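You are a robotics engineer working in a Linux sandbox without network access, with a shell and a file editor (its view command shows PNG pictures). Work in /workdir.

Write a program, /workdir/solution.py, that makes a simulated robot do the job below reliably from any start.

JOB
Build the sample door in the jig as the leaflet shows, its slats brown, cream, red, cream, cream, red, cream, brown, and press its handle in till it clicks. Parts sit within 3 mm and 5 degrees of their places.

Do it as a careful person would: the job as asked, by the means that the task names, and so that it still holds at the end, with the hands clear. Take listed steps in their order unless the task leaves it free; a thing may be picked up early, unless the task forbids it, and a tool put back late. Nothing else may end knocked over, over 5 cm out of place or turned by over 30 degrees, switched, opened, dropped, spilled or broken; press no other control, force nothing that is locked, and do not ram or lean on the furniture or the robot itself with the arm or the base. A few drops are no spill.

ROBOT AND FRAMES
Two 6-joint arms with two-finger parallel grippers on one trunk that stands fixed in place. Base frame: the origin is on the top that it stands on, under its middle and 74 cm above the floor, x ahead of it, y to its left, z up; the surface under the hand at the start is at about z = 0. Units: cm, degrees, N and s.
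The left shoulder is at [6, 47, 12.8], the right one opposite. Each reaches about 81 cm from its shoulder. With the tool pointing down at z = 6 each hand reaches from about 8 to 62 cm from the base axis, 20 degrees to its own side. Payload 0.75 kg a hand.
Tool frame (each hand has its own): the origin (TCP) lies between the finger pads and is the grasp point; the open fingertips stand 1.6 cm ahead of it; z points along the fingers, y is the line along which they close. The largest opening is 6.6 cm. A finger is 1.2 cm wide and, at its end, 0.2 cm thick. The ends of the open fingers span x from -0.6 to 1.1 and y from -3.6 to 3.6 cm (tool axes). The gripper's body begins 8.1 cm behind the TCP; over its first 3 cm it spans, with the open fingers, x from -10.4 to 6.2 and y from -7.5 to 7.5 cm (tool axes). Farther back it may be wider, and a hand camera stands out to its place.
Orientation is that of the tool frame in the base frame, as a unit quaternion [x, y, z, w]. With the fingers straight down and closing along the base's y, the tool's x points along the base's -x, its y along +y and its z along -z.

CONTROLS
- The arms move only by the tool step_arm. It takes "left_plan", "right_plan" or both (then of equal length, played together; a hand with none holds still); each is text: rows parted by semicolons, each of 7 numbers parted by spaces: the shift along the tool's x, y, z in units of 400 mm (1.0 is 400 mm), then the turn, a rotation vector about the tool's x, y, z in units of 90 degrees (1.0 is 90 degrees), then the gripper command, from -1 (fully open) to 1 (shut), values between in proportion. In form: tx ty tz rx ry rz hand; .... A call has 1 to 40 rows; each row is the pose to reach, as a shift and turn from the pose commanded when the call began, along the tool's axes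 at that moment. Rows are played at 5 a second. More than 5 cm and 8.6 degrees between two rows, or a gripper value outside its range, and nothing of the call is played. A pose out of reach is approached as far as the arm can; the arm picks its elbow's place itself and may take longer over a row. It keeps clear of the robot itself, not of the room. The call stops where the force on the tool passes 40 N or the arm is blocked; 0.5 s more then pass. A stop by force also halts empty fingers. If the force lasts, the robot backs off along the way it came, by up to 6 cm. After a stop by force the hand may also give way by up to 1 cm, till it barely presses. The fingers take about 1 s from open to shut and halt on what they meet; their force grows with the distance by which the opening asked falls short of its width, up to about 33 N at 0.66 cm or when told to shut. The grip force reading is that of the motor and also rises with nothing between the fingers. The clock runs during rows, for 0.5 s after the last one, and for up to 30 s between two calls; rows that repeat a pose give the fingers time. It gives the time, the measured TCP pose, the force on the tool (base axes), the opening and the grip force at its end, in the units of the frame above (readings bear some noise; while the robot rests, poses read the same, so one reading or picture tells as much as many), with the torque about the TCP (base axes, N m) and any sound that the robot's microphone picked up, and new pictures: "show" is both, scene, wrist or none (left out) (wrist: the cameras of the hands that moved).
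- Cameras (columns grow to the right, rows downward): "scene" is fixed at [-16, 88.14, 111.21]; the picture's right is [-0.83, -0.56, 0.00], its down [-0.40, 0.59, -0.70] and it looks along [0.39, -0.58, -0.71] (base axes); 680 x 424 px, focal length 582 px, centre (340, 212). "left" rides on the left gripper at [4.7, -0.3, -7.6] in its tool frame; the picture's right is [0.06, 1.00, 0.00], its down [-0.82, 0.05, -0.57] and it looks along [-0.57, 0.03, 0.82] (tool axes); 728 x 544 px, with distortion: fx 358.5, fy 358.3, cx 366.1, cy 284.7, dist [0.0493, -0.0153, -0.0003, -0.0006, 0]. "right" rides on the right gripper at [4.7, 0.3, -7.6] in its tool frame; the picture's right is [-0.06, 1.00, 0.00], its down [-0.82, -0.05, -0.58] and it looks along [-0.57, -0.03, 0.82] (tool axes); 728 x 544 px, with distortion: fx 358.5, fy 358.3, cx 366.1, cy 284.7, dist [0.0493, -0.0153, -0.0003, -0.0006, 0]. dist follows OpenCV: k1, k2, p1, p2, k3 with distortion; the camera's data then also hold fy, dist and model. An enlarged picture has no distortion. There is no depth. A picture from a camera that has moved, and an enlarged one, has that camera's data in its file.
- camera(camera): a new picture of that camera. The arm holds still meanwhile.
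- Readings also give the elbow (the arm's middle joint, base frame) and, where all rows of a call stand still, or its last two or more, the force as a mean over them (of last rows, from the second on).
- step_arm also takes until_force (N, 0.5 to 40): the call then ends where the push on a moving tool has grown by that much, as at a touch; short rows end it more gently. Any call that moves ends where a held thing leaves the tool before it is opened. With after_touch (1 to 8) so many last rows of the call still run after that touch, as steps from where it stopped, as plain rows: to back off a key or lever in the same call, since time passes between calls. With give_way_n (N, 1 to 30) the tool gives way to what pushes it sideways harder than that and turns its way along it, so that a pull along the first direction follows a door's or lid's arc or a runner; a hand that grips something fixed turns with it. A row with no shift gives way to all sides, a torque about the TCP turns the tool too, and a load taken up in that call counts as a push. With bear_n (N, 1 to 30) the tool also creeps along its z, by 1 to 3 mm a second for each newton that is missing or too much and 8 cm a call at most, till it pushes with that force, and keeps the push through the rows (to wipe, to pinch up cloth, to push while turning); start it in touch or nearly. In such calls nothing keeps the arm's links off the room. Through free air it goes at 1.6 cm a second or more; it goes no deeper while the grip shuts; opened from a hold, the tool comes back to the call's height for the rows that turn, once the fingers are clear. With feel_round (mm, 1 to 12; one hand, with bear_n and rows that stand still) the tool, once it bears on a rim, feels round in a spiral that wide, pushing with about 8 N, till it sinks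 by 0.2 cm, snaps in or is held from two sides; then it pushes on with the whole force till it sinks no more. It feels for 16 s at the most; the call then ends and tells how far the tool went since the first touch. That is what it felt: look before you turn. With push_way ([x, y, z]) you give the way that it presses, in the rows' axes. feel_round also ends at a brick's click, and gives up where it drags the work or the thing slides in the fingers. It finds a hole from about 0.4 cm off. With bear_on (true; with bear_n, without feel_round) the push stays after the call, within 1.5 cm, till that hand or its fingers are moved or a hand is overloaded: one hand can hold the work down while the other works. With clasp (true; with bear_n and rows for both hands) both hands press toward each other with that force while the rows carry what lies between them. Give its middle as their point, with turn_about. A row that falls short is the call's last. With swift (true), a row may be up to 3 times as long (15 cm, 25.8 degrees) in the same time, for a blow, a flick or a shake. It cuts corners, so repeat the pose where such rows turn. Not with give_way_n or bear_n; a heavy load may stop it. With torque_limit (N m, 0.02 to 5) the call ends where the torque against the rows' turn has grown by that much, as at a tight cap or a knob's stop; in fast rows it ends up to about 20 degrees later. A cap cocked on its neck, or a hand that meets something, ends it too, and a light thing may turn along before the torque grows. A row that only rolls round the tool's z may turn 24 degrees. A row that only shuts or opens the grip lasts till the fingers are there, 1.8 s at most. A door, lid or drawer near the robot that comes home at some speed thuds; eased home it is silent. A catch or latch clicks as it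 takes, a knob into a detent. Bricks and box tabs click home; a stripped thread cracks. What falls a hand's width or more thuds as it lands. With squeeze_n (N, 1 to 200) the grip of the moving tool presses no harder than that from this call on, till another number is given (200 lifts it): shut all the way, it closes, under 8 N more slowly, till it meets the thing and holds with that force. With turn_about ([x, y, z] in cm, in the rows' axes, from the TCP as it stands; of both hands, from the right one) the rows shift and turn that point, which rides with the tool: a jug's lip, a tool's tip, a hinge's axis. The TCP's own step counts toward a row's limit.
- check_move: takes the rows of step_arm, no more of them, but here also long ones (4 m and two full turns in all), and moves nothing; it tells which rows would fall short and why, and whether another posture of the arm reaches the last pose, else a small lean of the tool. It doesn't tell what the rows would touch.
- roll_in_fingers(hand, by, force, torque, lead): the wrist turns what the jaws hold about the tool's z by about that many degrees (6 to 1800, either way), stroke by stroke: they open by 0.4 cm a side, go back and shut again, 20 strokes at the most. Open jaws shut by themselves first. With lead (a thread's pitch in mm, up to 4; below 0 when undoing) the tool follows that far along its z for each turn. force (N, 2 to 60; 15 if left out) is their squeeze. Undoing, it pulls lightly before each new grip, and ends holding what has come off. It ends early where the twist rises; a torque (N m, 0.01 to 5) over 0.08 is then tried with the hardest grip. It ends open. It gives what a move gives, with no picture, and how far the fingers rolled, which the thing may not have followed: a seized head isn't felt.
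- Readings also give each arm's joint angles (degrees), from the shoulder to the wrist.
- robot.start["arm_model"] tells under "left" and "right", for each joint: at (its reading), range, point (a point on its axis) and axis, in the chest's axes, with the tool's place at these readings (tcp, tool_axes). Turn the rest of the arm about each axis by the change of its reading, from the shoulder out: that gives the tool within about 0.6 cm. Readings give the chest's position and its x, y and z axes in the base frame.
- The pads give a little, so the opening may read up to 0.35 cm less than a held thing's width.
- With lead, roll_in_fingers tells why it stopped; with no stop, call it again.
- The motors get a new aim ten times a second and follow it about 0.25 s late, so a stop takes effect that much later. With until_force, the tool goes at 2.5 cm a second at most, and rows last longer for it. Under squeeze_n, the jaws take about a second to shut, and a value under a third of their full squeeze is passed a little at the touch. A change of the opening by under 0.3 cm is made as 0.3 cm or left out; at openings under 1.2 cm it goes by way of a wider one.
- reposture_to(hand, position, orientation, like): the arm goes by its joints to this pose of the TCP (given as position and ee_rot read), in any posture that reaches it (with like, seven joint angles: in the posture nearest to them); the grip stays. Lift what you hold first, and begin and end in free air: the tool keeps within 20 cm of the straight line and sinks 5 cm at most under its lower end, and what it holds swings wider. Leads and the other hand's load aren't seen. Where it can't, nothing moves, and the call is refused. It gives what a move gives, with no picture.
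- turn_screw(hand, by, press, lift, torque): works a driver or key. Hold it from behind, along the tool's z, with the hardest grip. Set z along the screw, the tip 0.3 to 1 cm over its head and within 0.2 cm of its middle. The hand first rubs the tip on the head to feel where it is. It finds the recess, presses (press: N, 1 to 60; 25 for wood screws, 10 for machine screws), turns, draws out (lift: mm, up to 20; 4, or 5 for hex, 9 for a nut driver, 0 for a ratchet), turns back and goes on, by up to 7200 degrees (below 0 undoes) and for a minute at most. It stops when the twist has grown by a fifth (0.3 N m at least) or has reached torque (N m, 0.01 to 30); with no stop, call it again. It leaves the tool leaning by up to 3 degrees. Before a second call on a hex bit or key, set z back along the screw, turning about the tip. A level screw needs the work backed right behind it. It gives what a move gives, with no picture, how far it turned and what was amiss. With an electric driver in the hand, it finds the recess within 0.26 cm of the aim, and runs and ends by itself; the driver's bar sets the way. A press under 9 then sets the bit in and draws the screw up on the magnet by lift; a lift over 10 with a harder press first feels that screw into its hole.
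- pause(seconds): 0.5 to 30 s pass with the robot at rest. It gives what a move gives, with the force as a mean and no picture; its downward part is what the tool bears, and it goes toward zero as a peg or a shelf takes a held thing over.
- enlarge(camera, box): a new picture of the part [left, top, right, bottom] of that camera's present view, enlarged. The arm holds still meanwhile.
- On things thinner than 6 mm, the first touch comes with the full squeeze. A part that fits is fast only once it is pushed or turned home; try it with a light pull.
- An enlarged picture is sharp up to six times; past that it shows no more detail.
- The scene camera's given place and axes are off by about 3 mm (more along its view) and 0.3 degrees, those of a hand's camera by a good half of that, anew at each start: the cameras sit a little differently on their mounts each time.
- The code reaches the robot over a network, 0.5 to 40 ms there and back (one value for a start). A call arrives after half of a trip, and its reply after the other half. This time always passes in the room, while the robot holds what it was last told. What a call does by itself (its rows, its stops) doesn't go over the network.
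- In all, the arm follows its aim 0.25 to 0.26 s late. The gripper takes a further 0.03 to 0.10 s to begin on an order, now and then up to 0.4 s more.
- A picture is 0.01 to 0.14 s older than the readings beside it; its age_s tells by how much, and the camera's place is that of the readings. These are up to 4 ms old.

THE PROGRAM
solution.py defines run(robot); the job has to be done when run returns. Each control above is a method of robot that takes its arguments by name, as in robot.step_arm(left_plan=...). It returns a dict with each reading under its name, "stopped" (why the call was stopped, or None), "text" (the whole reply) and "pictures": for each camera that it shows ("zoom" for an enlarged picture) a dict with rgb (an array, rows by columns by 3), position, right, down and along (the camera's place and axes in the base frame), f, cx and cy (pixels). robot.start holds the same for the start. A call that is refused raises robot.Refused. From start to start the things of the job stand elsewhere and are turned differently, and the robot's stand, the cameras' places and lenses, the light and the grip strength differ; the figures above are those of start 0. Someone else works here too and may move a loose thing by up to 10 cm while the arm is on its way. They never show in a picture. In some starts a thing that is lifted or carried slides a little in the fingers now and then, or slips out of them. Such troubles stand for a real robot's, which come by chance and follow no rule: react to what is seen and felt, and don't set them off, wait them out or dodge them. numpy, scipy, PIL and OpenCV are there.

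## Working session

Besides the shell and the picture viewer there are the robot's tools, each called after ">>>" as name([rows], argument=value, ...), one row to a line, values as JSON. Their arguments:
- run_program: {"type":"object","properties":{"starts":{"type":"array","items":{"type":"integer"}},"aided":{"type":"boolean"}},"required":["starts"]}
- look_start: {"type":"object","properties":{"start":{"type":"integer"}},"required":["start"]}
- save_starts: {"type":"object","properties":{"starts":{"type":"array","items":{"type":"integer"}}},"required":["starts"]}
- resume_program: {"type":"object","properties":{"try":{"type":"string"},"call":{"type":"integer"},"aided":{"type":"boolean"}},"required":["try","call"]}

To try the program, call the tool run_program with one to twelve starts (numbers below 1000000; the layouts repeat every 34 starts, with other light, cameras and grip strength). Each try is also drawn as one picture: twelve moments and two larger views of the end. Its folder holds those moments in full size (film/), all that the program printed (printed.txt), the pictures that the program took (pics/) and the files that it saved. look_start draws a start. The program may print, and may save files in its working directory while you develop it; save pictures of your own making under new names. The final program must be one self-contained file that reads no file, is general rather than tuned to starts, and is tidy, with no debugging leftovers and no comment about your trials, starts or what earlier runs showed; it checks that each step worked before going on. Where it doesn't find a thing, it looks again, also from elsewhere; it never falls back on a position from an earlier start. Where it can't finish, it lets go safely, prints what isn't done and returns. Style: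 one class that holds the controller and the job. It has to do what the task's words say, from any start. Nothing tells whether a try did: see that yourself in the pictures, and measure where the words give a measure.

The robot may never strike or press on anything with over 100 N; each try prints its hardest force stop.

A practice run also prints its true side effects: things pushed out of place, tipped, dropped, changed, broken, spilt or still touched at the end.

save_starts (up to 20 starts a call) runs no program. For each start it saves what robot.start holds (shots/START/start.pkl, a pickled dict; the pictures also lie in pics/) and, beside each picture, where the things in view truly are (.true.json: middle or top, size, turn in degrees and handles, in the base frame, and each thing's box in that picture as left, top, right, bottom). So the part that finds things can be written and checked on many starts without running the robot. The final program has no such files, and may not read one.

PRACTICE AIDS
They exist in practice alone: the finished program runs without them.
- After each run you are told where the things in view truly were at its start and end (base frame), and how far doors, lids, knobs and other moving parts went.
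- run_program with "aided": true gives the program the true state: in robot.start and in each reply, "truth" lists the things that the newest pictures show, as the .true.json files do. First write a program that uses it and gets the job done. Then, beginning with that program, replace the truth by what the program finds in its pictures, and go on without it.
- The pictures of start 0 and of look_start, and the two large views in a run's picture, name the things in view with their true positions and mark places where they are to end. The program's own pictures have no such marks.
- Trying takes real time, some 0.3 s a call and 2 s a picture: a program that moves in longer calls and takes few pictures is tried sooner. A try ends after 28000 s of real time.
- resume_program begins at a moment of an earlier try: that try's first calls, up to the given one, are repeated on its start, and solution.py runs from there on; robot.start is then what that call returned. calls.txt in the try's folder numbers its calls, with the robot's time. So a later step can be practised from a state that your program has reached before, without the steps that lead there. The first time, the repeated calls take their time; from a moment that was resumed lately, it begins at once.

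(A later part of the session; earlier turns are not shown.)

```bash
cd /workdir; ls; wc -l src/*.py; ls runs; cat solution.py
```

```text
dev
dump.py
pics
runs
shots
solution.py
src
start0
   377 src/a_geometry.py
   338 src/b_vision.py
   398 src/c_control.py
   142 src/d_survey.py
   174 src/e_grasp.py
   213 src/f_take.py
   366 src/g_seat.py
  2008 total
003_start3
004_start3
005_start3
006_start3
007_start3
008_start3
009_start3
010_start0
010_start6
011_start22
011_start23
011_start3
012_start3
012_start40
013_start3
014_start3
015_start0
015_start23
015_start30
015_start5
016_start23
016_start3
017_start23
018_start3
019_start3
020_start34
020_start35
020_start36
020_start37
020_start38
020_start39
021_start34
022_start34
023_start41
023_start42
023_start43
023_start44
023_start45
023_start46
023_start47
023_start48
023_start49
023_start50
023_start51
023_start52
024_start0
025_start48
026_start53
026_start54
026_start55
026_start56
026_start58
026_start59
026_start60
026_start61
026_start62
026_start63
026_start75
026_start80
import sys; sys.path.insert(0,'/workdir/dev')
from harness import *
M=build.load()
def run(robot): main(M,robot)
```

```bash
cd /workdir; cat src/a_geometry.py
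```

```text
"""Builds the slatted sample door in its jig and presses its handle in.

Lengths are in cm and angles in degrees. A pose is a 4 x 4 matrix; most helpers also take stacks of them.
A part's own frame lies in its middle, with x along it, y through its thickness and z across its height.
"""
import itertools
from collections import Counter
from contextlib import suppress
from functools import cache
from types import SimpleNamespace as Record

import cv2
import numpy as np
from scipy.linalg import block_diag
from scipy.ndimage import maximum_filter
from scipy.spatial.transform import Rotation


# ---------------------------------------------------------------- geometry

def shift(x, y, z):
    T = np.tile(np.eye(4), np.broadcast(x, y, z).shape + (1, 1))
    T[..., 0, 3], T[..., 1, 3], T[..., 2, 3] = x, y, z
    return T


def turn(axis, angle):
    """A turn about the axis "x", "y" or "z"."""
    i, j = {"x": (1, 2), "y": (2, 0), "z": (0, 1)}[axis]
    angle = np.radians(angle)
    T = np.tile(np.eye(4), angle.shape + (1, 1))
    T[..., i, i] = T[..., j, j] = np.cos(angle)
    T[..., j, i], T[..., i, j] = np.sin(angle), -np.sin(angle)
    return T


def pose_of(step):
    """The pose of six numbers: a shift and a rotation vector."""
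    step = np.array(step, float)
    T = shift(step[..., 0], step[..., 1], step[..., 2])
    turns = Rotation.from_rotvec(step[..., 3:].reshape(-1, 3), degrees=True).as_matrix()
    T[..., :3, :3] = turns.reshape(T[..., :3, :3].shape)
    return T


def step_of(T):
    turns = Rotation.from_matrix(T[..., :3, :3].reshape(-1, 3, 3)).as_rotvec(degrees=True)
    return np.concatenate([T[..., :3, 3], turns.reshape(T[..., :3, 3].shape)], -1)


def frame(position, axes):
    T = shift(*position)
    T[:3, :3] = Rotation.from_matrix(np.column_stack(axes)).as_matrix()
    return T


def inverse(T):
    return np.linalg.inv(T)


def carry(T, points):
    return np.asarray(points, float) @ np.swapaxes(T[..., :3, :3], -1, -2) + T[..., None, :3, 3]


def length(vectors):
    return np.linalg.norm(vectors, axis=-1)


def among(thing, things):
    return any(thing is other for other in things)


def unit(vectors):
    return vectors / np.maximum(length(vectors), 1e-9)[..., None]


def apart(A, B):
    """The distance and the angle between two poses."""
    step = step_of(inverse(A) @ B)
    return length(step[..., :3]), length(step[..., 3:])


def between(A, B, shares):
    return A @ pose_of(np.multiply.outer(shares, step_of(inverse(A) @ B)))


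def box(x, y, z):
    """A box as its low and high corner; a single number stands for the span from minus to plus that."""
    return np.array([sorted(s) if np.ndim(s) else (-s, s) for s in (x, y, z)], float).T


def mirrored(boxes, axis):
    boxes = np.array(boxes).reshape(-1, 2, 3)
    return np.concatenate([boxes, np.sort(boxes * (1 - 2 * np.eye(3)["xyz".index(axis)]), axis=1)])


def corners(bounds):
    return np.array(list(itertools.product(*bounds.T)))


def spheres_in(boxes):
    """Spheres (x, y, z, radius) that roughly fill these boxes."""
    spheres = []
    for low, high in boxes:
        radius = (high - low).min() / 2
        spans = [np.linspace(a + radius, b - radius, 1 + int(np.ceil((b - a - 2.2 * radius) / max(1.5 * radius, 0.9))))
                 for a, b in zip(low, high)]
        spheres += [(*centre, 1.15 * radius) for centre in itertools.product(*spans)]
    return np.array(spheres)


def edge_sites(boxes, spacing):
    """Short pieces of the edges of a union of boxes: middle, half span, outward direction and edge number."""
    cuts = [np.unique(np.r_[boxes[:, :, k].ravel().round(4), -1e3, 1e3]) for k in range(3)]
    cells = np.stack(np.meshgrid(*[(c[1:] + c[:-1]) / 2 for c in cuts], indexing="ij"), -1)[..., None, :]
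    filled = ((cells > boxes[:, 0]) & (cells < boxes[:, 1])).all(-1).any(-1)
    sites = []
    for a, b, c in ((0, 1, 2), (1, 2, 0), (2, 0, 1)):
        grid = filled.transpose(a, b, c)
        for j, k in np.ndindex(grid.shape[1] - 1, grid.shape[2] - 1):
            first = 0
            for around, run in itertools.groupby(map(tuple, grid[:, j:j + 2, k:k + 2].reshape(-1, 4))):
                last = first + len(list(run))
                start, span, first = cuts[a][first], cuts[a][last] - cuts[a][first], last
                if sum(around) % 2 == 0 or span < 0.25:
                    continue
                count, edge = int(np.ceil(span / spacing)), len(sites)
                for n in range(count):
                    site = np.zeros((3, 3))
                    site[0, [a, b, c]] = start + span * (n + 0.5) / count, cuts[b][j + 1], cuts[c][k + 1]
                    site[1, a] = 0.36 * span / count
                    site[2, [b, c]] = np.array(around) @ [(1, 1), (1, -1), (-1, 1), (-1, -1)]
                    site[0] -= site[2] * BEVEL * (sum(around) == 1)
                    sites.append((*site.ravel(), edge, sum(around)))
    sites = np.array(sites)
    return Record(middle=sites[:, :3], half=sites[:, 3:6], out=sites[:, 6:9], edge=sites[:, 9].astype(int),
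                  convex=sites[:, 10] == 1)


def top_spots(boxes, up, count=48):
    """Points spread over what shows of a union of boxes from the side up."""
    low, high, axis = boxes[:, 0].min(0), boxes[:, 1].max(0), np.argmax(np.abs(up))
    spots = low + (high - low) * (np.arange(4 * count)[:, None] * (0.618034, 0.754878, 0.56984) % 1)
    over = np.delete((spots[:, None] > boxes[:, 0] + 0.2) & (spots[:, None] < boxes[:, 1] - 0.2), axis, -1).all(-1)
    spots[:, axis] = up[axis] * np.where(over, (up[axis] * boxes[:, :, axis]).max(1), -np.inf).max(1)
    return spots[over.any(1)][:count]


def shape(*groups, flips="", spacing=1.5, hollow=0.0):
    """A rigid shape made of boxes.

    flips names the axes about which half a turn leaves it as it is; hollow is half the length of a slot in its top.
    """
    boxes = np.concatenate([np.reshape(group, (-1, 2, 3)) for group in groups])
    bounds = np.array([boxes[:, 0].min(0), boxes[:, 1].max(0)])
    tops = {up: top_spots(boxes, up) for up in ((0, 0, 1), (0, 1, 0), (0, -1, 0))}
    return Record(boxes=boxes, bounds=bounds, half=bounds[1], sites=edge_sites(boxes, spacing), hollow=hollow,
                  tops={up: spots for up, spots in tops.items() if len(spots)},
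                  flips=np.array([np.eye(4)] + [turn(axis, 180) for axis in flips]))


def top_of(model, pose):
    return model.tops[max(model.tops, key=lambda up: pose[2, :3] @ up)]


def solids(pairs):
    """Packs pairs of a pose and its boxes for tests on all the boxes at once."""
    pairs = [(T, np.reshape(boxes, (-1, 2, 3))) for T, boxes in pairs]
    boxes = np.concatenate([boxes for _, boxes in pairs])
    poses = np.concatenate([np.tile(T, (len(boxes), 1, 1)) for T, boxes in pairs]) @ shift(*boxes.mean(1).T)
    half = (boxes[:, 1] - boxes[:, 0]) / 2
    return Record(into=inverse(poses)[:, :3].astype(np.float32), half=half.astype(np.float32),
                  middle=poses[:, :3, 3], reach=np.einsum("mij,mj->mi", abs(poses[:, :3, :3]), half))


def into_solids(packed, points, chosen=slice(None)):
    """The points in the frame of each box, as (axis, box, point)."""
    into = packed.into[chosen].transpose(1, 0, 2)
    return into[..., :3] @ points.T.astype(np.float32) + into[..., 3:]


def gap_to(packed, centres, radii, limit=6.0):
    """For each row of spheres, its least distance from the boxes, up to the limit."""
    points, pad = centres.reshape(-1, 3), radii.max() + limit
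    near = ((packed.middle + packed.reach > points.min(0) - pad)
            & (packed.middle - packed.reach < points.max(0) + pad)).all(1)
    beyond = np.maximum(abs(into_solids(packed, points, near)) - packed.half[near].T[..., None], 0)
    gaps = np.sqrt((beyond * beyond).sum(0).min(0, initial=1e4)).reshape(centres.shape[:-1]) - radii
    return np.minimum(gaps.min(-1), limit)


def hidden(packed, points, eye):
    """Which points have a box between them and the eye."""
    start, end = into_solids(packed, points), into_solids(packed, eye[None])
    way = np.where(abs(end - start) < 1e-6, 1e-6, end - start)
    middle, span = -start / way, packed.half.T[..., None] / abs(way)
    enter, leave = (middle - span).max(0), (middle + span).min(0)
    return ((leave > np.maximum(enter, 0)) & (enter < 1) & (leave < 1)).any(0)


# ---------------------------------------------------------------- the job

BEVEL = 0.015
SHAPES = {
    "slat": shape(box(7.44, 0.65, 0.8), box(8.25, 0.3, 0.8), flips="xyz"),
    "rail": shape(box(7.46, 0.95, 1.5), box(8.25, 0.3, 1.5), flips="xyz"),
    "slotted rail": shape(box(7.46, 0.95, (-1.5, 0.3)), mirrored(box(7.46, (0.18, 0.95), 1.5), "y"),
                          mirrored([box((3.03, 7.46), 0.95, 1.5), box((3.03, 8.25), 0.3, 1.5)], "x"),
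                          flips="z", hollow=3),
    "stile": shape(box(12, 0.95, (-1.6, 0.72)), mirrored(box(12, (0.35, 0.95), 1.6), "y"), flips="z", hollow=12),
    "handle": shape(box(4.2, 0.57, (0.9, 2.02)), box(4.0, 0.69, (-1.14, -0.87)), box(3.0, 0.15, (-2.05, -1.0)),
                    mirrored(box((2.4, 3.2), 0.1, 1.0), "x"), flips="z", spacing=1.0),
    "stand": shape(mirrored(box(5, (0.25, 1.8), (0, 1.15)), "y"), mirrored(box((3.1, 5), 1.8, (0, 1.15)), "x"), flips="z"),
    "jig": shape(box(15, 4.95, (0, 0.82)), box(7.47, 3, (0, 3)), mirrored(box(13.5, (1.005, 3), (0, 3)), "y"),
                 mirrored([box((10.76, 13.5), 3, (0, 3)), box((10.76, 13), 2.15, (0, 6.85)),
                           *mirrored(box((9.15, 13), (1.005, 2.15), (0, 6.85)), "y")], "x"), spacing=2.0),
    "leaflet": shape(box(21, (0, 0.2), (0, 29.7)), spacing=3.0),
}
# How each thing may lie on the bench; the parts come in the first way and may fall into the others.
RESTS = {
    "slat": [shift(0, 0, 0.8), shift(0, 0, 0.65) @ turn("x", 90)],
    "rail": [shift(0, 0, 1.5), shift(0, 0, 0.95) @ turn("x", 90)],
    "slotted rail": [shift(0, 0, 1.5), shift(0, 0, 0.95) @ turn("x", 90)],
    "stile": [shift(0, 0, 0.95) @ turn("x", 90), shift(0, 0, 1.6)],
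    "handle": [shift(0, 0, 0.67) @ turn("x", 92)],
    "stand": [np.eye(4)],
    "jig": [np.eye(4)],
    "leaflet": [turn("x", -27)],
}
SLATS = ("brown", "cream", "red", "cream", "cream", "red", "cream", "brown")
STEPS = ([("stile", "oak")] * 2 + [("rail", "oak")] + [("slat", stuff) for stuff in SLATS[:4]] + [("rail", "oak")]
         + [("slat", stuff) for stuff in SLATS[4:]] + [("slotted rail", "oak"), ("handle", "brass")])
JIG_HULL = np.concatenate([[box(16.5, 4.95, (0, 0.9)), box(13.5, 3, (0, 3))],
                           mirrored(box((9.15, 13), 2.15, (0, 6.85)), "x")])
POCKET_MIDDLE, POCKET_FLOOR, POCKET_TOP, DECK, DOOR_TOP, HANDLE_RISE = 9.115, 0.82, 6.85, 3.0, 24.82, 1.15
DOOR_HULL = box(12.2, 2.5, (0, DOOR_TOP + 1.5))
# How a part enters its opening, in the opening's frame: the corner of its foot that goes first, that corner's key
# poses (along, across, up, pitch, roll), the depth that shows it is in, what a camera must see and what it enlarges.
ENTRIES = {
    "stile": Record(corner=(1.6, 0.95), depth=0.8, sights=corners(box((-2.4, 4.1), 2.5, (-4, 7))),
                    window=box((-2.4, 4.1), 2.5, (-4, 7)),
                    keys=[(-0.45, -0.25, 0.6, 0, 9), (-0.45, -0.25, -0.13, 0, 9), (-0.45, 0.25, -0.18, 0, 9),
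                          (-0.45, 0.25, -0.7, 0, 7), (-0.45, 0.1, -1.3, -1, 3), (-0.45, 0, -1.9, -2, 0)]),
    "rail": Record(corner=(8, 0.3), depth=0.5, sights=np.vstack([corners(b) for b in mirrored(box((7, 11), 1.2, 1.5), "x")]),
                   window=box(11, 1.5, (-2, 4)),
                   keys=[(-0.3, -0.25, 0.5, 2.5, 8), (-0.3, -0.25, -0.15, 2.5, 8), (-0.3, 0.45, -0.45, 2.7, 8),
                         (0.2, 0, -0.5, 2.9, 8), (0.2, -0.25, -0.5, 2.7, 8), (0.2, -0.25, -0.5, 1.25, 8),
                         (0.2, 0.45, -0.6, 0.35, 7), (0, 0, -1.2, 0, 0)]),
    "handle": Record(corner=(3, 0.15), depth=0.25, sights=corners(box(4.5, 1, (0, 3))), window=box(7, 1.5, (-2, 5)),
                     keys=[(-0.5, -0.25, 0.5, 7, 12), (-0.5, -0.25, -0.15, 7, 12), (-0.5, 0.4, -0.35, 7, 12),
                           (-0.5, 0.1, -0.45, 7, 0), (0.35, 0, -0.45, 7, 0), (0.35, 0, -0.55, 0, 0), (-0.05, 0, -0.75, 0, 0)]),
}


# ---------------------------------------------------------------- the robot

HANDS = ("left", "right")
OTHER = {"left": "right", "right": "left"}
SIDE = {"left": 1, "right": -1}
ELBOW, FOREARM, WRIST = (5.955, 0, 30.0), 30.0, 19.98
JOINT_RANGE = np.array([(-172, -100, 24, -170, 8, -170), (172, 68, 172, 170, 122, 170)])
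OPEN = 6.6
UPPER_ARM_BOXES = np.array([box(3.5, 3.5, (-3, 27)), box((-3, 9), 3.5, (24, 33.5))])
FOREARM_BOXES = np.array([box(3, 3, (-3, 33))])
HAND_BOXES = np.array([box(1.8, 7.5, (-10.2, -7.5)), box((-3.8, 1.5), 2.2, (-13.5, -8.7)),
                       box((-11.5, -6.7), 2.2, (-13.8, -9.6)), box((-7, -3), 2.2, (-13.8, -11.5)),
                       box((1.7, 6.2), 1.2, (-9.7, -7.3)), box(3.7, 3.7, (-23, -13.5))])
HAND_KNOBS = np.array([(x, side * y, z, radius) for side in (-1, 1) for x, y, z, radius in (
    (0.6, 3.4, 1.4, 0.3), (0, 4.4, -3, 2.4), (0, 6.1, -8.5, 2.1), (5, 0, -8.5, 1.6), (-9.4, 0, -11.7, 2.6), (0, 0, -18, 4))])
FURNITURE = np.array([box((-30, 6), 6, (0, 6)), box((-40, 4), 4.5, (0, 110)), box((-4.5, 16.5), (36.5, 57.5), (0, 3)),
                      box((-4.5, 16.5), (-57.5, -36.5), (0, 3))])
TABLE = box(200, 200, (-50, 0))
UNSEEN_BACK = np.array([box((43, 150), 150, (0, 14)), box((50, 150), 150, (0, 28)), box((60, 150), 150, (0, 150))])


def shoulder_of(hand):
    return shift(6, 47 * SIDE[hand], 12.8)


def link_poses(shoulder, joints):
    """The poses of upper arm, forearm and tool."""
    q = np.moveaxis(joints, -1, 0)
    upper = shoulder @ turn("z", q[0]) @ turn("y", q[1])
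    fore = upper @ shift(*ELBOW) @ turn("y", q[2]) @ turn("z", q[3])
    return upper, fore, fore @ shift(0, 0, FOREARM) @ turn("y", q[4]) @ turn("z", q[5]) @ shift(0, 0, WRIST)


def joints_for(shoulder, tool):
    """The joint angles for a tool pose, elbow up; a pose beyond reach gives a stretched arm."""
    tool = inverse(shoulder) @ tool
    x, y, z = np.moveaxis(tool[..., :3, 3] - WRIST * tool[..., :3, 2], -1, 0)
    upper, far, lean = length(ELBOW), np.sqrt(x * x + y * y + z * z), np.arctan2(np.hypot(x, y), z)
    at_shoulder = np.arccos(np.clip((upper ** 2 + far ** 2 - FOREARM ** 2) / (2 * upper * far), -1, 1))
    at_wrist = np.arccos(np.clip((FOREARM ** 2 + far ** 2 - upper ** 2) / (2 * FOREARM * far), -1, 1))
    pan, lift, slope = np.degrees([np.arctan2(y, x), lean - at_shoulder - np.arctan2(ELBOW[0], ELBOW[2]),
                                   lean + at_wrist])
    rest = turn("y", -slope) @ turn("z", -pan) @ tool
    wrist = np.degrees([np.arctan2(rest[..., 1, 2], rest[..., 0, 2]), np.arccos(np.clip(rest[..., 2, 2], -1, 1)),
                        np.arctan2(rest[..., 2, 1], -rest[..., 2, 0])])
    return np.stack([pan, lift, slope - lift, *wrist], -1)


def gap_to_box(points, bounds):
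    return length(points - points.clip(*bounds))


def own_gap(joints):
    """How far the hand stays outside the zones that the robot keeps free around that arm's base and upper arm."""
    upper, _, tool = link_poses(shift(0, 0, 12.8), joints)
    knobs = carry(tool, HAND_KNOBS[:, :3])
    turret = np.hypot(np.maximum(length(knobs[..., :2]) - 6.2, 0), np.maximum(knobs[..., 2] - 4.1, 0)) - 6
    rest = np.minimum(gap_to_box(knobs, box((-13.8, 0), 5.2, 5.9)),
                      gap_to_box(carry(inverse(upper), knobs), box(0, 3, (0, 30)))) - 4.1
    return (np.minimum(turret, rest) - HAND_KNOBS[:, 3]).min(-1)


def slack(joints):
    """How many degrees the nearest joint is from the end of its range, or the arm from folding onto itself."""
    return np.minimum(np.minimum(joints - JOINT_RANGE[0], JOINT_RANGE[1] - joints).min(-1), 3 * own_gap(joints))


def gravity_load(joints):
    """The rough torque of the arm's own weight on each joint, in N m."""
    upper, fore, tool = link_poses(np.eye(4), joints)
    elbow, wrist = fore[..., :3, 3], tool[..., :3, 3] - WRIST * tool[..., :3, 2]
    hand = 9 * (tool @ [-0.8, 0, -10, 1])[..., :3]
    arm = hand + 7 * (elbow + wrist) / 2
    levers = [0 * hand, arm + 8 * elbow / 2, arm - 16 * elbow, hand - 9 * wrist, hand - 9 * wrist, hand - 9 * wrist]
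    axes = [upper[..., :3, 1]] * 3 + [fore[..., :3, 2], fore[..., :3, 1], tool[..., :3, 2]]
    return np.stack([(np.cross(lever, [0, 0, -0.01]) * axis).sum(-1) for lever, axis in zip(levers, axes)], -1)


def finger_boxes(opening):
    """Both tapering fingers and their sliders, as slices."""
    slices = [box((0.1 - 0.424 * b, 1.1 + 0.273 * b), (0, min(0.15 + 0.33 * b, 2)), (1.6 - b, 1.6 - a))
              for a, b in itertools.pairwise((0, 0.7, 1.5, 2.5, 3.6, 5, 7))] + [box(2.2, (0.5, 2.7), (-8, -5.4))]
    return mirrored(np.array(slices) + (0, opening / 2, 0), "y")


def finger_spheres(opening):
    spheres = []
    for back in (0.2, 0.6, 1.2, 2, 3, 4.2, 5.6, 7, 8.5):
        wide = min(back, 6.6)
        radius, low, high = min(0.12 + 0.17 * back, 1.3), 0.1 - 0.424 * wide, 1.1 + 0.273 * wide
        spheres += [(x, side * (opening / 2 + radius), 1.6 - back, radius * (1 + 0.04 * back))
                    for x in np.linspace(low + radius, high - radius, 3) for side in (-1, 1)]
    return np.array(spheres)


ARM_SPHERES = [spheres_in(boxes) + (0, 0, 0, 0.3) for boxes in (UPPER_ARM_BOXES[1:], FOREARM_BOXES, HAND_BOXES)]

HAND_CORNERS = np.concatenate([corners(bounds) for bounds in HAND_BOXES])
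# The roll and skew of the hand against a part that it picks up, in the order in which they are tried.
TWISTS = [[(0, 0)], [(-15, 0), (15, 0)], [(-28, 0), (28, 0)], [(0, -20), (0, 20)], [(0, -38), (0, 38)],
          list(itertools.product((-20, 20), (-35, 35)))]


@cache
def grasps_for(kind):
    """The ways to hold a part, as tool poses in its frame: from which side, at which spot and with what lean.

    Plans made with these keep a margin, since a part never comes to lie in the hand quite as planned.
    """
    grasps, handle = [], kind == "handle"
    half, middle = (np.array([4.2, 0.6, 0.6]), shift(0, 0, 1.45)) if handle else (SHAPES[kind].half, np.eye(4))
    packed, hand = solids([(np.eye(4), SHAPES[kind].bounds)]), ARM_SPHERES[2]
    for side in range(4):
        spots = {"stile": range(-8, 9, 2), "handle": [(-3, 0, 3), (-1, 0, 1), (), (-1, 0, 1)][side]}.get(
            kind, (-5, -4, -3, -1, 0, 1, 3, 4, 5))
        width, depth = 2 * half[1 + side % 2], min(half[2 - side % 2] - 0.22, 0.75)
        for spot, lean, flip in itertools.product(spots, (-45, -35, -25, -12, 0, 12, 25, 35, 45), (0, 180)):
            pose = (middle @ turn("x", 90 * side) @ shift(spot, 0, -depth) @ turn("y", lean)
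                    @ shift(-0.5 * np.sign(lean), 0, 0) @ turn("x", 180) @ turn("z", flip) @ shift(-0.6, 0, -1.6))
            if gap_to(packed, carry(pose, hand[:, :3]), hand[:, 3]) > 0.3:
                grasps.append(Record(pose=pose, middle=middle, side=side, spot=spot, lean=lean, width=width,
                                     spare=1.1 if handle and side % 2 else 2.3, margin=1))
    return grasps
```

```bash
cd /workdir; cat src/c_control.py
```

```text
# ---------------------------------------------------------------- the controller and the job

# What may be amiss in an arm, as standard deviations: its foot, its camera's mount, and for each joint an offset,
# a give under load and a wave. The first three numbers place both arms against the jig.
ARM_DOUBT = np.r_[0.25, 0.25, 0.2, 0.2, 0.2, 0.2, 0.17, 0.17, 0.2, 0.2, 0.2, 0.2,
                  1.5, 1.5, 1.5, 3, 3, 3, 0, 0.1, 0.1, 0.7, 0.7, 0.7, [0.25] * 12]
DOUBT = np.r_[2, 2, 4, ARM_DOUBT, ARM_DOUBT]
CAMERA_DOUBT = np.array([0.12, 0.12, 0.12, 0.15, 0.15, 0.15])
JOINT_WEIGHT = np.array([1.3, 1.2, 1.0, 0.5, 0.6, 0.35])
FRICTION, SAG = np.array([0.13, 0.6, 0.42, 0.17, 0.17, 0.15]), 0.14
BENCH = np.stack(np.meshgrid(np.arange(-6, 70, 3.0), np.arange(-60, 58, 3.0), 0, indexing="ij"), -1)[:, :, 0]
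PARKED = {hand: np.array([0.0, -25, 105, 0, 100, 0]) for hand in HANDS}


class Setback(Exception):
    """A step didn't work out; the job goes on from what is then seen."""


class Stuck(Exception):
    """The job can't go on."""


class DoorBuilder:
    def __init__(self, robot):
        self.robot, self.reading = robot, robot.start
        self.random = np.random.default_rng(1)
        self.errors, self.doubt = np.zeros(len(DOUBT)), np.diag(DOUBT ** 2)
        self.arms = {}
        for hand in HANDS:
            tool, lens = self.read_pose(hand), view_of(robot.start["pictures"][hand])
            self.arms[hand] = Record(aim=tool, adrift=True, goal=self.read_joints(hand), way=np.zeros(6),
                                     trim=np.zeros(6), opening=OPEN, held=None,
                                     mount=inverse(tool) @ lens.pose, lens=lens)
        self.jig, self.loose, self.built, self.confirmed, self.clicked = None, [], [], 0, False
        self.failed_grasps = []
        self.fixtures, self.unseen, self.disturbed, self.surveyed = {}, np.ones(BENCH.shape[:2]), False, False

    # ------------------------------------------------------------ where the arms truly are

    def read_pose(self, hand):
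        return frame(self.reading[hand + "_position"], Rotation.from_quat(self.reading[hand + "_ee_rot"]).as_matrix().T)

    def read_joints(self, hand):
        return joints_for(shoulder_of(hand), self.read_pose(hand))

    def width(self, hand):
        return self.reading[hand + "_grip_width"]

    def arm_errors(self, hand, errors=None):
        errors = self.errors if errors is None else errors
        first = 3 + len(ARM_DOUBT) * HANDS.index(hand)
        return errors[..., first:first + len(ARM_DOUBT)].reshape(errors.shape[:-1] + (-1, 6)).swapaxes(0, -2)

    def shoulder(self, hand, errors=None):
        x, y, angle = (self.errors if errors is None else errors)[..., :3].T
        common = shift(36 + x, y, 0) @ turn("z", angle) @ shift(-36, 0, 0)
        return common @ shoulder_of(hand) @ pose_of(self.arm_errors(hand, errors)[0])

    def bend(self, hand, read, errors=None):
        """By how much the joints truly differ from their readings."""
        offset, give, sine, cosine = self.arm_errors(hand, errors)[2:]
        return offset + give * gravity_load(read) + sine * np.sin(np.radians(read)) + cosine * np.cos(np.radians(read))

    def mount(self, hand, errors=None):
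        return self.arms[hand].mount @ pose_of(self.arm_errors(hand, errors)[1])

    def camera_pose(self, hand, read, errors=None):
        joints = read + self.bend(hand, read, errors)
        return link_poses(self.shoulder(hand, errors), joints)[2] @ self.mount(hand, errors)

    def joints(self, hand):
        read = self.read_joints(hand)
        return read + self.bend(hand, read)

    def tool(self, hand):
        return link_poses(self.shoulder(hand), self.joints(hand))[2]

    def solve(self, hand, tools):
        return joints_for(self.shoulder(hand), tools)

    def take_picture(self, hand, points=None):
        """A picture from a hand; with points, enlarged to just hold them."""
        if points is None:
            picture = self.robot.camera(camera=hand)["pictures"][hand]
        else:
            lens = self.arms[hand].lens
            pixels = project(lens, points, self.tool(hand) @ self.mount(hand)).clip(0, lens.size)
            half = lens.size * np.clip((np.ptp(pixels, axis=0) / lens.size).max() / 2, 0.12, 0.5)
            middle = ((pixels.min(0) + pixels.max(0)) / 2).clip(half, lens.size - half)
            window = np.rint(np.r_[middle - half, middle + half]).astype(int).tolist()
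            picture = self.robot.enlarge(camera=hand, box=window)["pictures"]["zoom"]
        view = view_of(picture)
        view.hand, view.read = hand, joints_for(shoulder_of(hand), view.pose @ inverse(self.arms[hand].mount))
        view.pose = self.camera_pose(hand, view.read)
        view.screens = self.screens(hand, view.pose)
        return view

    def screens(self, hand, camera):
        """The robot's own boxes, a little larger, as seen from a camera."""
        pad = np.array([[-1] * 3, [1] * 3])
        own, opening = self.arm_boxes(hand), self.width(hand) + (0.42 if self.arms[hand].held else 0)
        return ([(inverse(self.mount(hand)), finger_boxes(opening) + 0.06 * pad)]
                + [(inverse(camera) @ T, boxes + 0.2 * pad)
                   for T, boxes in own[:2] + self.arm_boxes(OTHER[hand]) + [(np.eye(4), FURNITURE)]])

    def camera_freedom(self, view, riders=()):
        """Puts a view where the arm's model has it, and gives the freedom that the model leaves it."""
        view.pose = self.camera_pose(view.hand, view.read)
        nudged = self.camera_pose(view.hand, view.read, self.errors + 0.01 * np.eye(len(DOUBT)))
        slope = step_of(inverse(view.pose) @ nudged).T / 0.01
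        spread = slope @ self.doubt @ slope.T
        spread += np.diag(CAMERA_DOUBT ** 2 + 0.003 * np.diag(spread))
        free = freedom([view, *riders], view.pose, np.linalg.cholesky(spread))
        free.slope = slope
        return free

    def learn(self, free):
        """Improves the arm's model by what a fit has found out about its camera."""
        spread = free.root @ free.root.T
        gain = self.doubt @ free.slope.T @ inverse(spread)
        self.errors = self.errors + gain @ free.step
        self.doubt = self.doubt - gain @ (spread - free.left) @ gain.T

    # ------------------------------------------------------------ keeping clear

    def arm_boxes(self, hand, joints=None, opening=None):
        upper, fore, tool = link_poses(self.shoulder(hand), self.joints(hand) if joints is None else joints)
        fingers = finger_boxes(self.width(hand) if opening is None else opening)
        return [(upper, UPPER_ARM_BOXES), (fore, FOREARM_BOXES), (tool, HAND_BOXES), (tool, fingers)]

    def things(self):
        return [self.jig, *self.fixtures.values(), *self.built, *self.loose]

    def room(self, without=()):
        """Everything that stands in the arms' way, as pairs of a pose and boxes."""
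        pairs = [(np.eye(4), TABLE), (np.eye(4), FURNITURE)]
        leaflet = self.fixtures.get("leaflet")
        if leaflet:
            wall = box((leaflet.pose[0, 3] + 19, 150), 150, (0, 150))
            pairs += [(leaflet.pose, box(22, (0, 15), (0, 30))), (np.eye(4), wall)]
        else:
            pairs += [(np.eye(4), UNSEEN_BACK)]
        pairs += [(self.jig.pose, JIG_HULL)] if self.jig else [(np.eye(4), box(70, 40, (0, 8)))]
        things = self.loose + self.built + [thing for thing in self.fixtures.values() if thing is not leaflet]
        return pairs + [(thing.pose, thing.shape.bounds) for thing in things if not among(thing, without)]

    def other_arm(self, hand):
        other = OTHER[hand]
        held = self.arms[other].held
        return self.arm_boxes(other) + ([(self.tool(other) @ held.grasp, held.shape.bounds)] if held else [])

    def gap_meter(self, hand, pairs, opening=None, held=None):
        """A function that gives, for rows of joint angles, how far the arm and its load stay from the boxes."""
        packed, shoulder = solids(pairs), self.shoulder(hand)
        tool = [ARM_SPHERES[2], finger_spheres(self.width(hand) if opening is None else opening)]
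        if held is not None:
            load = spheres_in(held.shape.bounds[None])
            tool.append(np.c_[carry(held.grasp, load[:, :3]), load[:, 3]])
        spheres = ARM_SPHERES[:2] + [np.vstack(tool)]
        radii = np.concatenate([s[:, 3] for s in spheres])

        def gaps(joints):
            links = link_poses(shoulder, np.reshape(joints, (-1, 6)))
            return gap_to(packed, np.concatenate([carry(T, s[:, :3]) for T, s in zip(links, spheres)], 1), radii)
        return gaps

    def gap_to_other(self, hand, joints=None):
        """How near an arm and its load come to the other arm, now or in these rows of joint angles."""
        gaps = self.gap_meter(hand, self.other_arm(hand), held=self.arms[hand].held)
        return gaps(self.joints(hand) if joints is None else joints).min()

    def find_path(self, hand, goal, tries=150):
        """Corners of a way in joint angles that keeps clear of everything, or None."""
        start = self.joints(hand)
        meter = self.gap_meter(hand, self.room() + self.other_arm(hand), held=self.arms[hand].held)
        ends = np.array([start, goal])

        def gaps(joints):
            return np.minimum(meter(joints), own_gap(joints) + 1.5)

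        def cost(a, b):
            return length((a - b) * JOINT_WEIGHT)

        def clear(a, b):
            rows = np.linspace(a, b, 2 + int(cost(a, b) / 2.5))
            need = np.minimum(3.0, (end_gaps - 0.15 + 0.12 * cost(rows[:, None], ends)).min(1))
            return all((gaps(rows[k::4]) >= need[k::4]).all() for k in range(min(4, len(rows))))

        end_gaps = gaps(ends)
        if clear(start, goal):
            return [start, goal]
        trees, found = [[[start]], [[goal]]], []
        for attempt in range(tries):
            side = attempt % 2
            branch = trees[side][int(len(trees[side]) * self.random.random() ** 3)]
            node = branch[-1] + (ends[1 - side] - branch[-1]) * self.random.uniform(0, 0.6)
            node = np.clip(node + self.random.normal(0, 1, 6) * self.random.uniform(4, 20) / JOINT_WEIGHT
                           - (0, 8, 0, 0, 0, 0), *JOINT_RANGE)
            if gaps(node)[0] < 3 or not clear(branch[-1], node):
                continue
            trees[side].append(branch + [node])
            for twig in sorted(trees[1 - side], key=lambda twig: cost(twig[-1], node) + 15 * len(twig))[:2]:
                if clear(node, twig[-1]):
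                    found.append((branch + [node] + twig[::-1])[::1 - 2 * side])
                    break
            if len(found) >= 4:
                break
        if not found:
            return None
        way = min(found, key=lambda way: sum(cost(a, b) + 8 for a, b in itertools.pairwise(way)))
        for k in list(range(len(way) - 2, 0, -1)):
            if clear(way[k - 1], way[k + 1]):
                del way[k]
        for k, share in itertools.product(range(1, len(way) - 1), (0.5, 0.3)):
            node = way[k] + share * ((way[k - 1] + way[k + 1]) / 2 - way[k])
            if clear(way[k - 1], node) and clear(node, way[k + 1]):
                way[k] = node
        return way

    # ------------------------------------------------------------ moving

    def send(self, hand, aims):
        """Plays these aims as rows, with more rows where they lie far apart. True if nothing cut it short."""
        arm, rows = self.arms[hand], []
        for before, after in itertools.pairwise([arm.aim, *aims]):
            far, angle = apart(before, after)
            count = 1 + int(max(far / 4.8, angle / 8.2))
            rows += list(between(before, after, np.arange(1, count + 1) / count))
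        while rows:
            steps = step_of(inverse(arm.aim) @ np.array(rows[:40]))
            count = np.argmax(np.r_[length(steps[:, 3:]), 180] > 150)
            numbers = np.c_[steps[:count] / ([40] * 3 + [90] * 3), np.full(count, 1 - 2 * arm.opening / OPEN)]
            plan = ";".join(" ".join(f"{number:.6f}" for number in row) for row in numbers)
            self.reading = self.robot.step_arm(**{hand + "_plan": plan})
            arm.aim, rows = rows[count - 1], rows[count:]
            self.clicked |= any(sound in str(self.reading.get("heard")) for sound in ("snap", "click"))
            if self.reading["stopped"] or "out of reach" in self.reading["text"]:
                arm.aim, arm.goal, arm.adrift = self.read_pose(hand), self.read_joints(hand), True
                return False
        return True

    def anchor(self, hand):
        """Gives the arm an aim that is known exactly, which it isn't at the start or after a stop."""
        arm, aim = self.arms[hand], shift(0, 0, 0.5) @ self.read_pose(hand)
        try:
            self.reading = self.robot.reposture_to(hand=hand, position=aim[:3, 3].tolist(),
                                                   orientation=Rotation.from_matrix(aim[:3, :3]).as_quat().tolist(),
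                                                   like=list(self.reading[hand + "_joint angles"]))
        except self.robot.Refused:
            return
        arm.aim, arm.goal, arm.adrift = aim, self.read_joints(hand), bool(self.reading["stopped"])

    def play(self, hand, joints):
        """Takes the arm through rows of true joint angles, with its aim ahead by what friction and weight take."""
        arm = self.arms[hand]
        read = joints - self.bend(hand, joints - self.bend(hand, joints))
        aims = read + arm.trim - SAG * gravity_load(read)
        for row, aim in zip(read, aims):
            arm.way, arm.goal = np.clip(arm.way + (row - arm.goal) / 0.06, -1, 1), row
            aim += FRICTION * arm.way
        return self.send(hand, link_poses(shoulder_of(hand), aims)[2])

    def glide(self, hand, tools, pace=1.5):
        """Moves the tool on straight lines through these poses, by about pace cm a row."""
        rows, here = [], link_poses(self.shoulder(hand), self.arms[hand].goal + self.bend(hand, self.arms[hand].goal))[2]
        for before, after in itertools.pairwise([here, *tools]):
            far, angle = apart(before, after)
            count = int(np.ceil(max(far, angle / 4, 0.01) / pace))
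            rows += list(between(before, after, np.arange(1, count + 1) / count))
        joints = self.solve(hand, np.array(rows))
        if slack(joints).min() < -2.5:
            raise Setback(f"the {hand} arm can't follow this line")
        if not self.arms[OTHER[hand]].held and self.gap_to_other(hand, joints) < min(1.2, self.gap_to_other(hand) - 0.1):
            self.step_aside(OTHER[hand])
        return self.play(hand, joints)

    def step_aside(self, hand):
        way = self.find_path(hand, PARKED[hand], 400)
        if way is None:
            raise Setback(f"the {hand} arm can't get out of the way")
        self.follow(hand, way)

    def settle(self, hand, tool, within=0.12, tries=5):
        """Nudges the joints till the tool is at this pose or meets something; gives the distance that is left.

        The wrist moves in jerks, so the big joints make up for it.
        """
        arm, trim = self.arms[hand], self.arms[hand].trim
        for attempt in range(tries + 1):
            now, wanted = self.tool(hand), tool.copy()
            far, angle = apart(now, tool)
            if unit(now[:3, 3] - tool[:3, 3]) @ self.reading[hand + "_force"] > 12:
                arm.trim = trim
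                self.glide(hand, [now])
                break
            if attempt == tries or (far < within and angle < 0.55):
                break
            if angle < 0.45:
                wanted[:3, :3] = now[:3, :3]
            error = np.clip(self.solve(hand, wanted) - self.joints(hand), -1.5, 1.5)
            error[3:] *= abs(error[3:]) > 0.17
            way = np.where(abs(error) > 0.04, np.sign(error), arm.way)
            nudge = error * (1 if attempt < 2 else 0.75) + 0.85 * FRICTION * (way - arm.way)
            aim = joints_for(shoulder_of(hand), arm.aim) + nudge
            arm.way, arm.goal = way, self.read_joints(hand) + error
            arm.trim = np.clip(aim - arm.goal + SAG * gravity_load(arm.goal) - FRICTION * way, -1.5, 1.5)
            if not self.play(hand, (arm.goal + self.bend(hand, arm.goal))[None]):
                return np.inf
        return far

    def grip(self, hand, opening):
        arm = self.arms[hand]
        arm.opening = min(opening, OPEN)
        self.send(hand, [arm.aim])
        for _ in range(3):
            before = self.width(hand)
            if abs(before - arm.opening) < 0.2:
                break
            self.send(hand, [arm.aim])
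            if abs(self.width(hand) - before) < 0.03:
                break

    def follow(self, hand, way):
        """Goes along the corners of a way, easing into and out of each."""
        if self.arms[hand].adrift:
            self.anchor(hand)
        rows = []
        for a, b in itertools.pairwise(way):
            fine = np.linspace(a, b, 30)
            far, angle = apart(*(link_poses(np.eye(4), part)[2] for part in (fine[:-1], fine[1:])))
            effort = np.max([far / 4.2, angle / 7.6, np.full(29, abs(b - a).max() / 29 / 9)], 0) + 1e-6
            effort = np.r_[0, np.cumsum(effort)]
            strides = np.minimum(np.arange(1, np.ceil(effort[-1]) + 3), 2.5)
            strides = np.minimum(strides, strides[::-1])
            shares = np.interp(np.cumsum(strides) / strides.sum(), effort / effort[-1], np.linspace(0, 1, 30))
            rows += list(a + np.outer(shares, b - a))
        self.arms[hand].trim = np.zeros(6)
        if not self.play(hand, np.array(rows)):
            raise Setback(f"the {hand} arm was stopped on its way")

    def go(self, hand, goal, then=()):
        """Moves an arm to these joint angles; the other makes way for that, and for the rows that then follow."""
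        other = OTHER[hand]
        crowded = self.gap_to_other(hand, np.vstack([goal, *then])) < (0.3 if self.arms[other].held else 2)
        way = None if crowded else self.find_path(hand, goal)
        if way is None and not self.arms[other].held:
            with suppress(Setback):
                self.step_aside(other)
        if way is None and self.gap_to_other(hand, goal) > 0.3:
            way = self.find_path(hand, goal, 500)
        if way is None:
            raise Setback(f"no free way for the {hand} arm")
        self.follow(hand, way)

    # ------------------------------------------------------------ looking

    def viewpoint(self, hand, points, toward, distance, leeway=15.0, avoid=(), glass=(), without=()):
        """Joint angles at which a hand's camera sees the points, from about this direction and distance, or None.

        The boxes in avoid are kept clear of and looked past; those in glass and the things in without are only kept clear of.
        """
        count, middle = 1500, points.mean(0)
        back = unit(unit(np.array(toward, float)) + self.random.normal(0, np.radians(leeway), (count, 3)))
        far = distance * self.random.uniform(0.85, 1.3, count)
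        right = unit(np.cross(back, self.random.normal(size=(count, 3))))
        cameras = shift(*(middle + back * far[:, None]).T)
        cameras[:, :3, :3] = np.stack([right, np.cross(right, back), -back], -1)
        cameras = cameras @ turn("x", -self.random.uniform(5, 28, count))
        mount = self.mount(hand)
        joints = self.solve(hand, cameras @ inverse(mount))
        cost = (np.degrees(np.arccos(np.clip(back @ unit(np.array(toward, float)), -1, 1))) / leeway
                + 3 * abs(far / distance - 1) + length((joints - self.joints(hand)) * JOINT_WEIGHT) / 60)
        lens = self.arms[hand].lens
        pixels = project(lens, points, cameras)
        fingers = solids([(inverse(mount), finger_boxes(self.width(hand)))])
        chosen = np.nonzero(slack(joints) > 3)[0]
        local = carry(inverse(cameras[chosen]), points)
        seen = in_picture(lens, pixels[chosen], 15) & ~hidden(fingers, local.reshape(-1, 3), np.zeros(3)).reshape(local.shape[:2])
        cost[chosen] += 8 * (1 - seen.mean(1))
        gaps = self.gap_meter(hand, self.room() + [*avoid, *glass], held=self.arms[hand].held)
        blockers, best = solids(self.room(without)[1:] + list(avoid)), (np.inf, None)
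        for k in chosen[np.argsort(cost[chosen])][:120]:
            if cost[k] < best[0] and gaps(joints[k])[0] > 2.5:
                best = min(best, (cost[k] + 8 * hidden(blockers, points, cameras[k, :3, 3]).mean(), k))
        if best[1] is None and leeway < 45:
            return self.viewpoint(hand, points, toward, 1.05 * distance, leeway + 12, avoid, glass, without)
        return None if best[1] is None else joints[best[1]]

    def sight_jig(self, view):
        """Fits the jig in a view and learns from it where that arm truly is."""
        free = self.camera_freedom(view)
        fit_edges([view], [self.jig], self.things()[1:], [free])
        good = self.jig.shown > 50 and self.jig.found > 0.75
        if good:
            self.learn(free)
        return good
```

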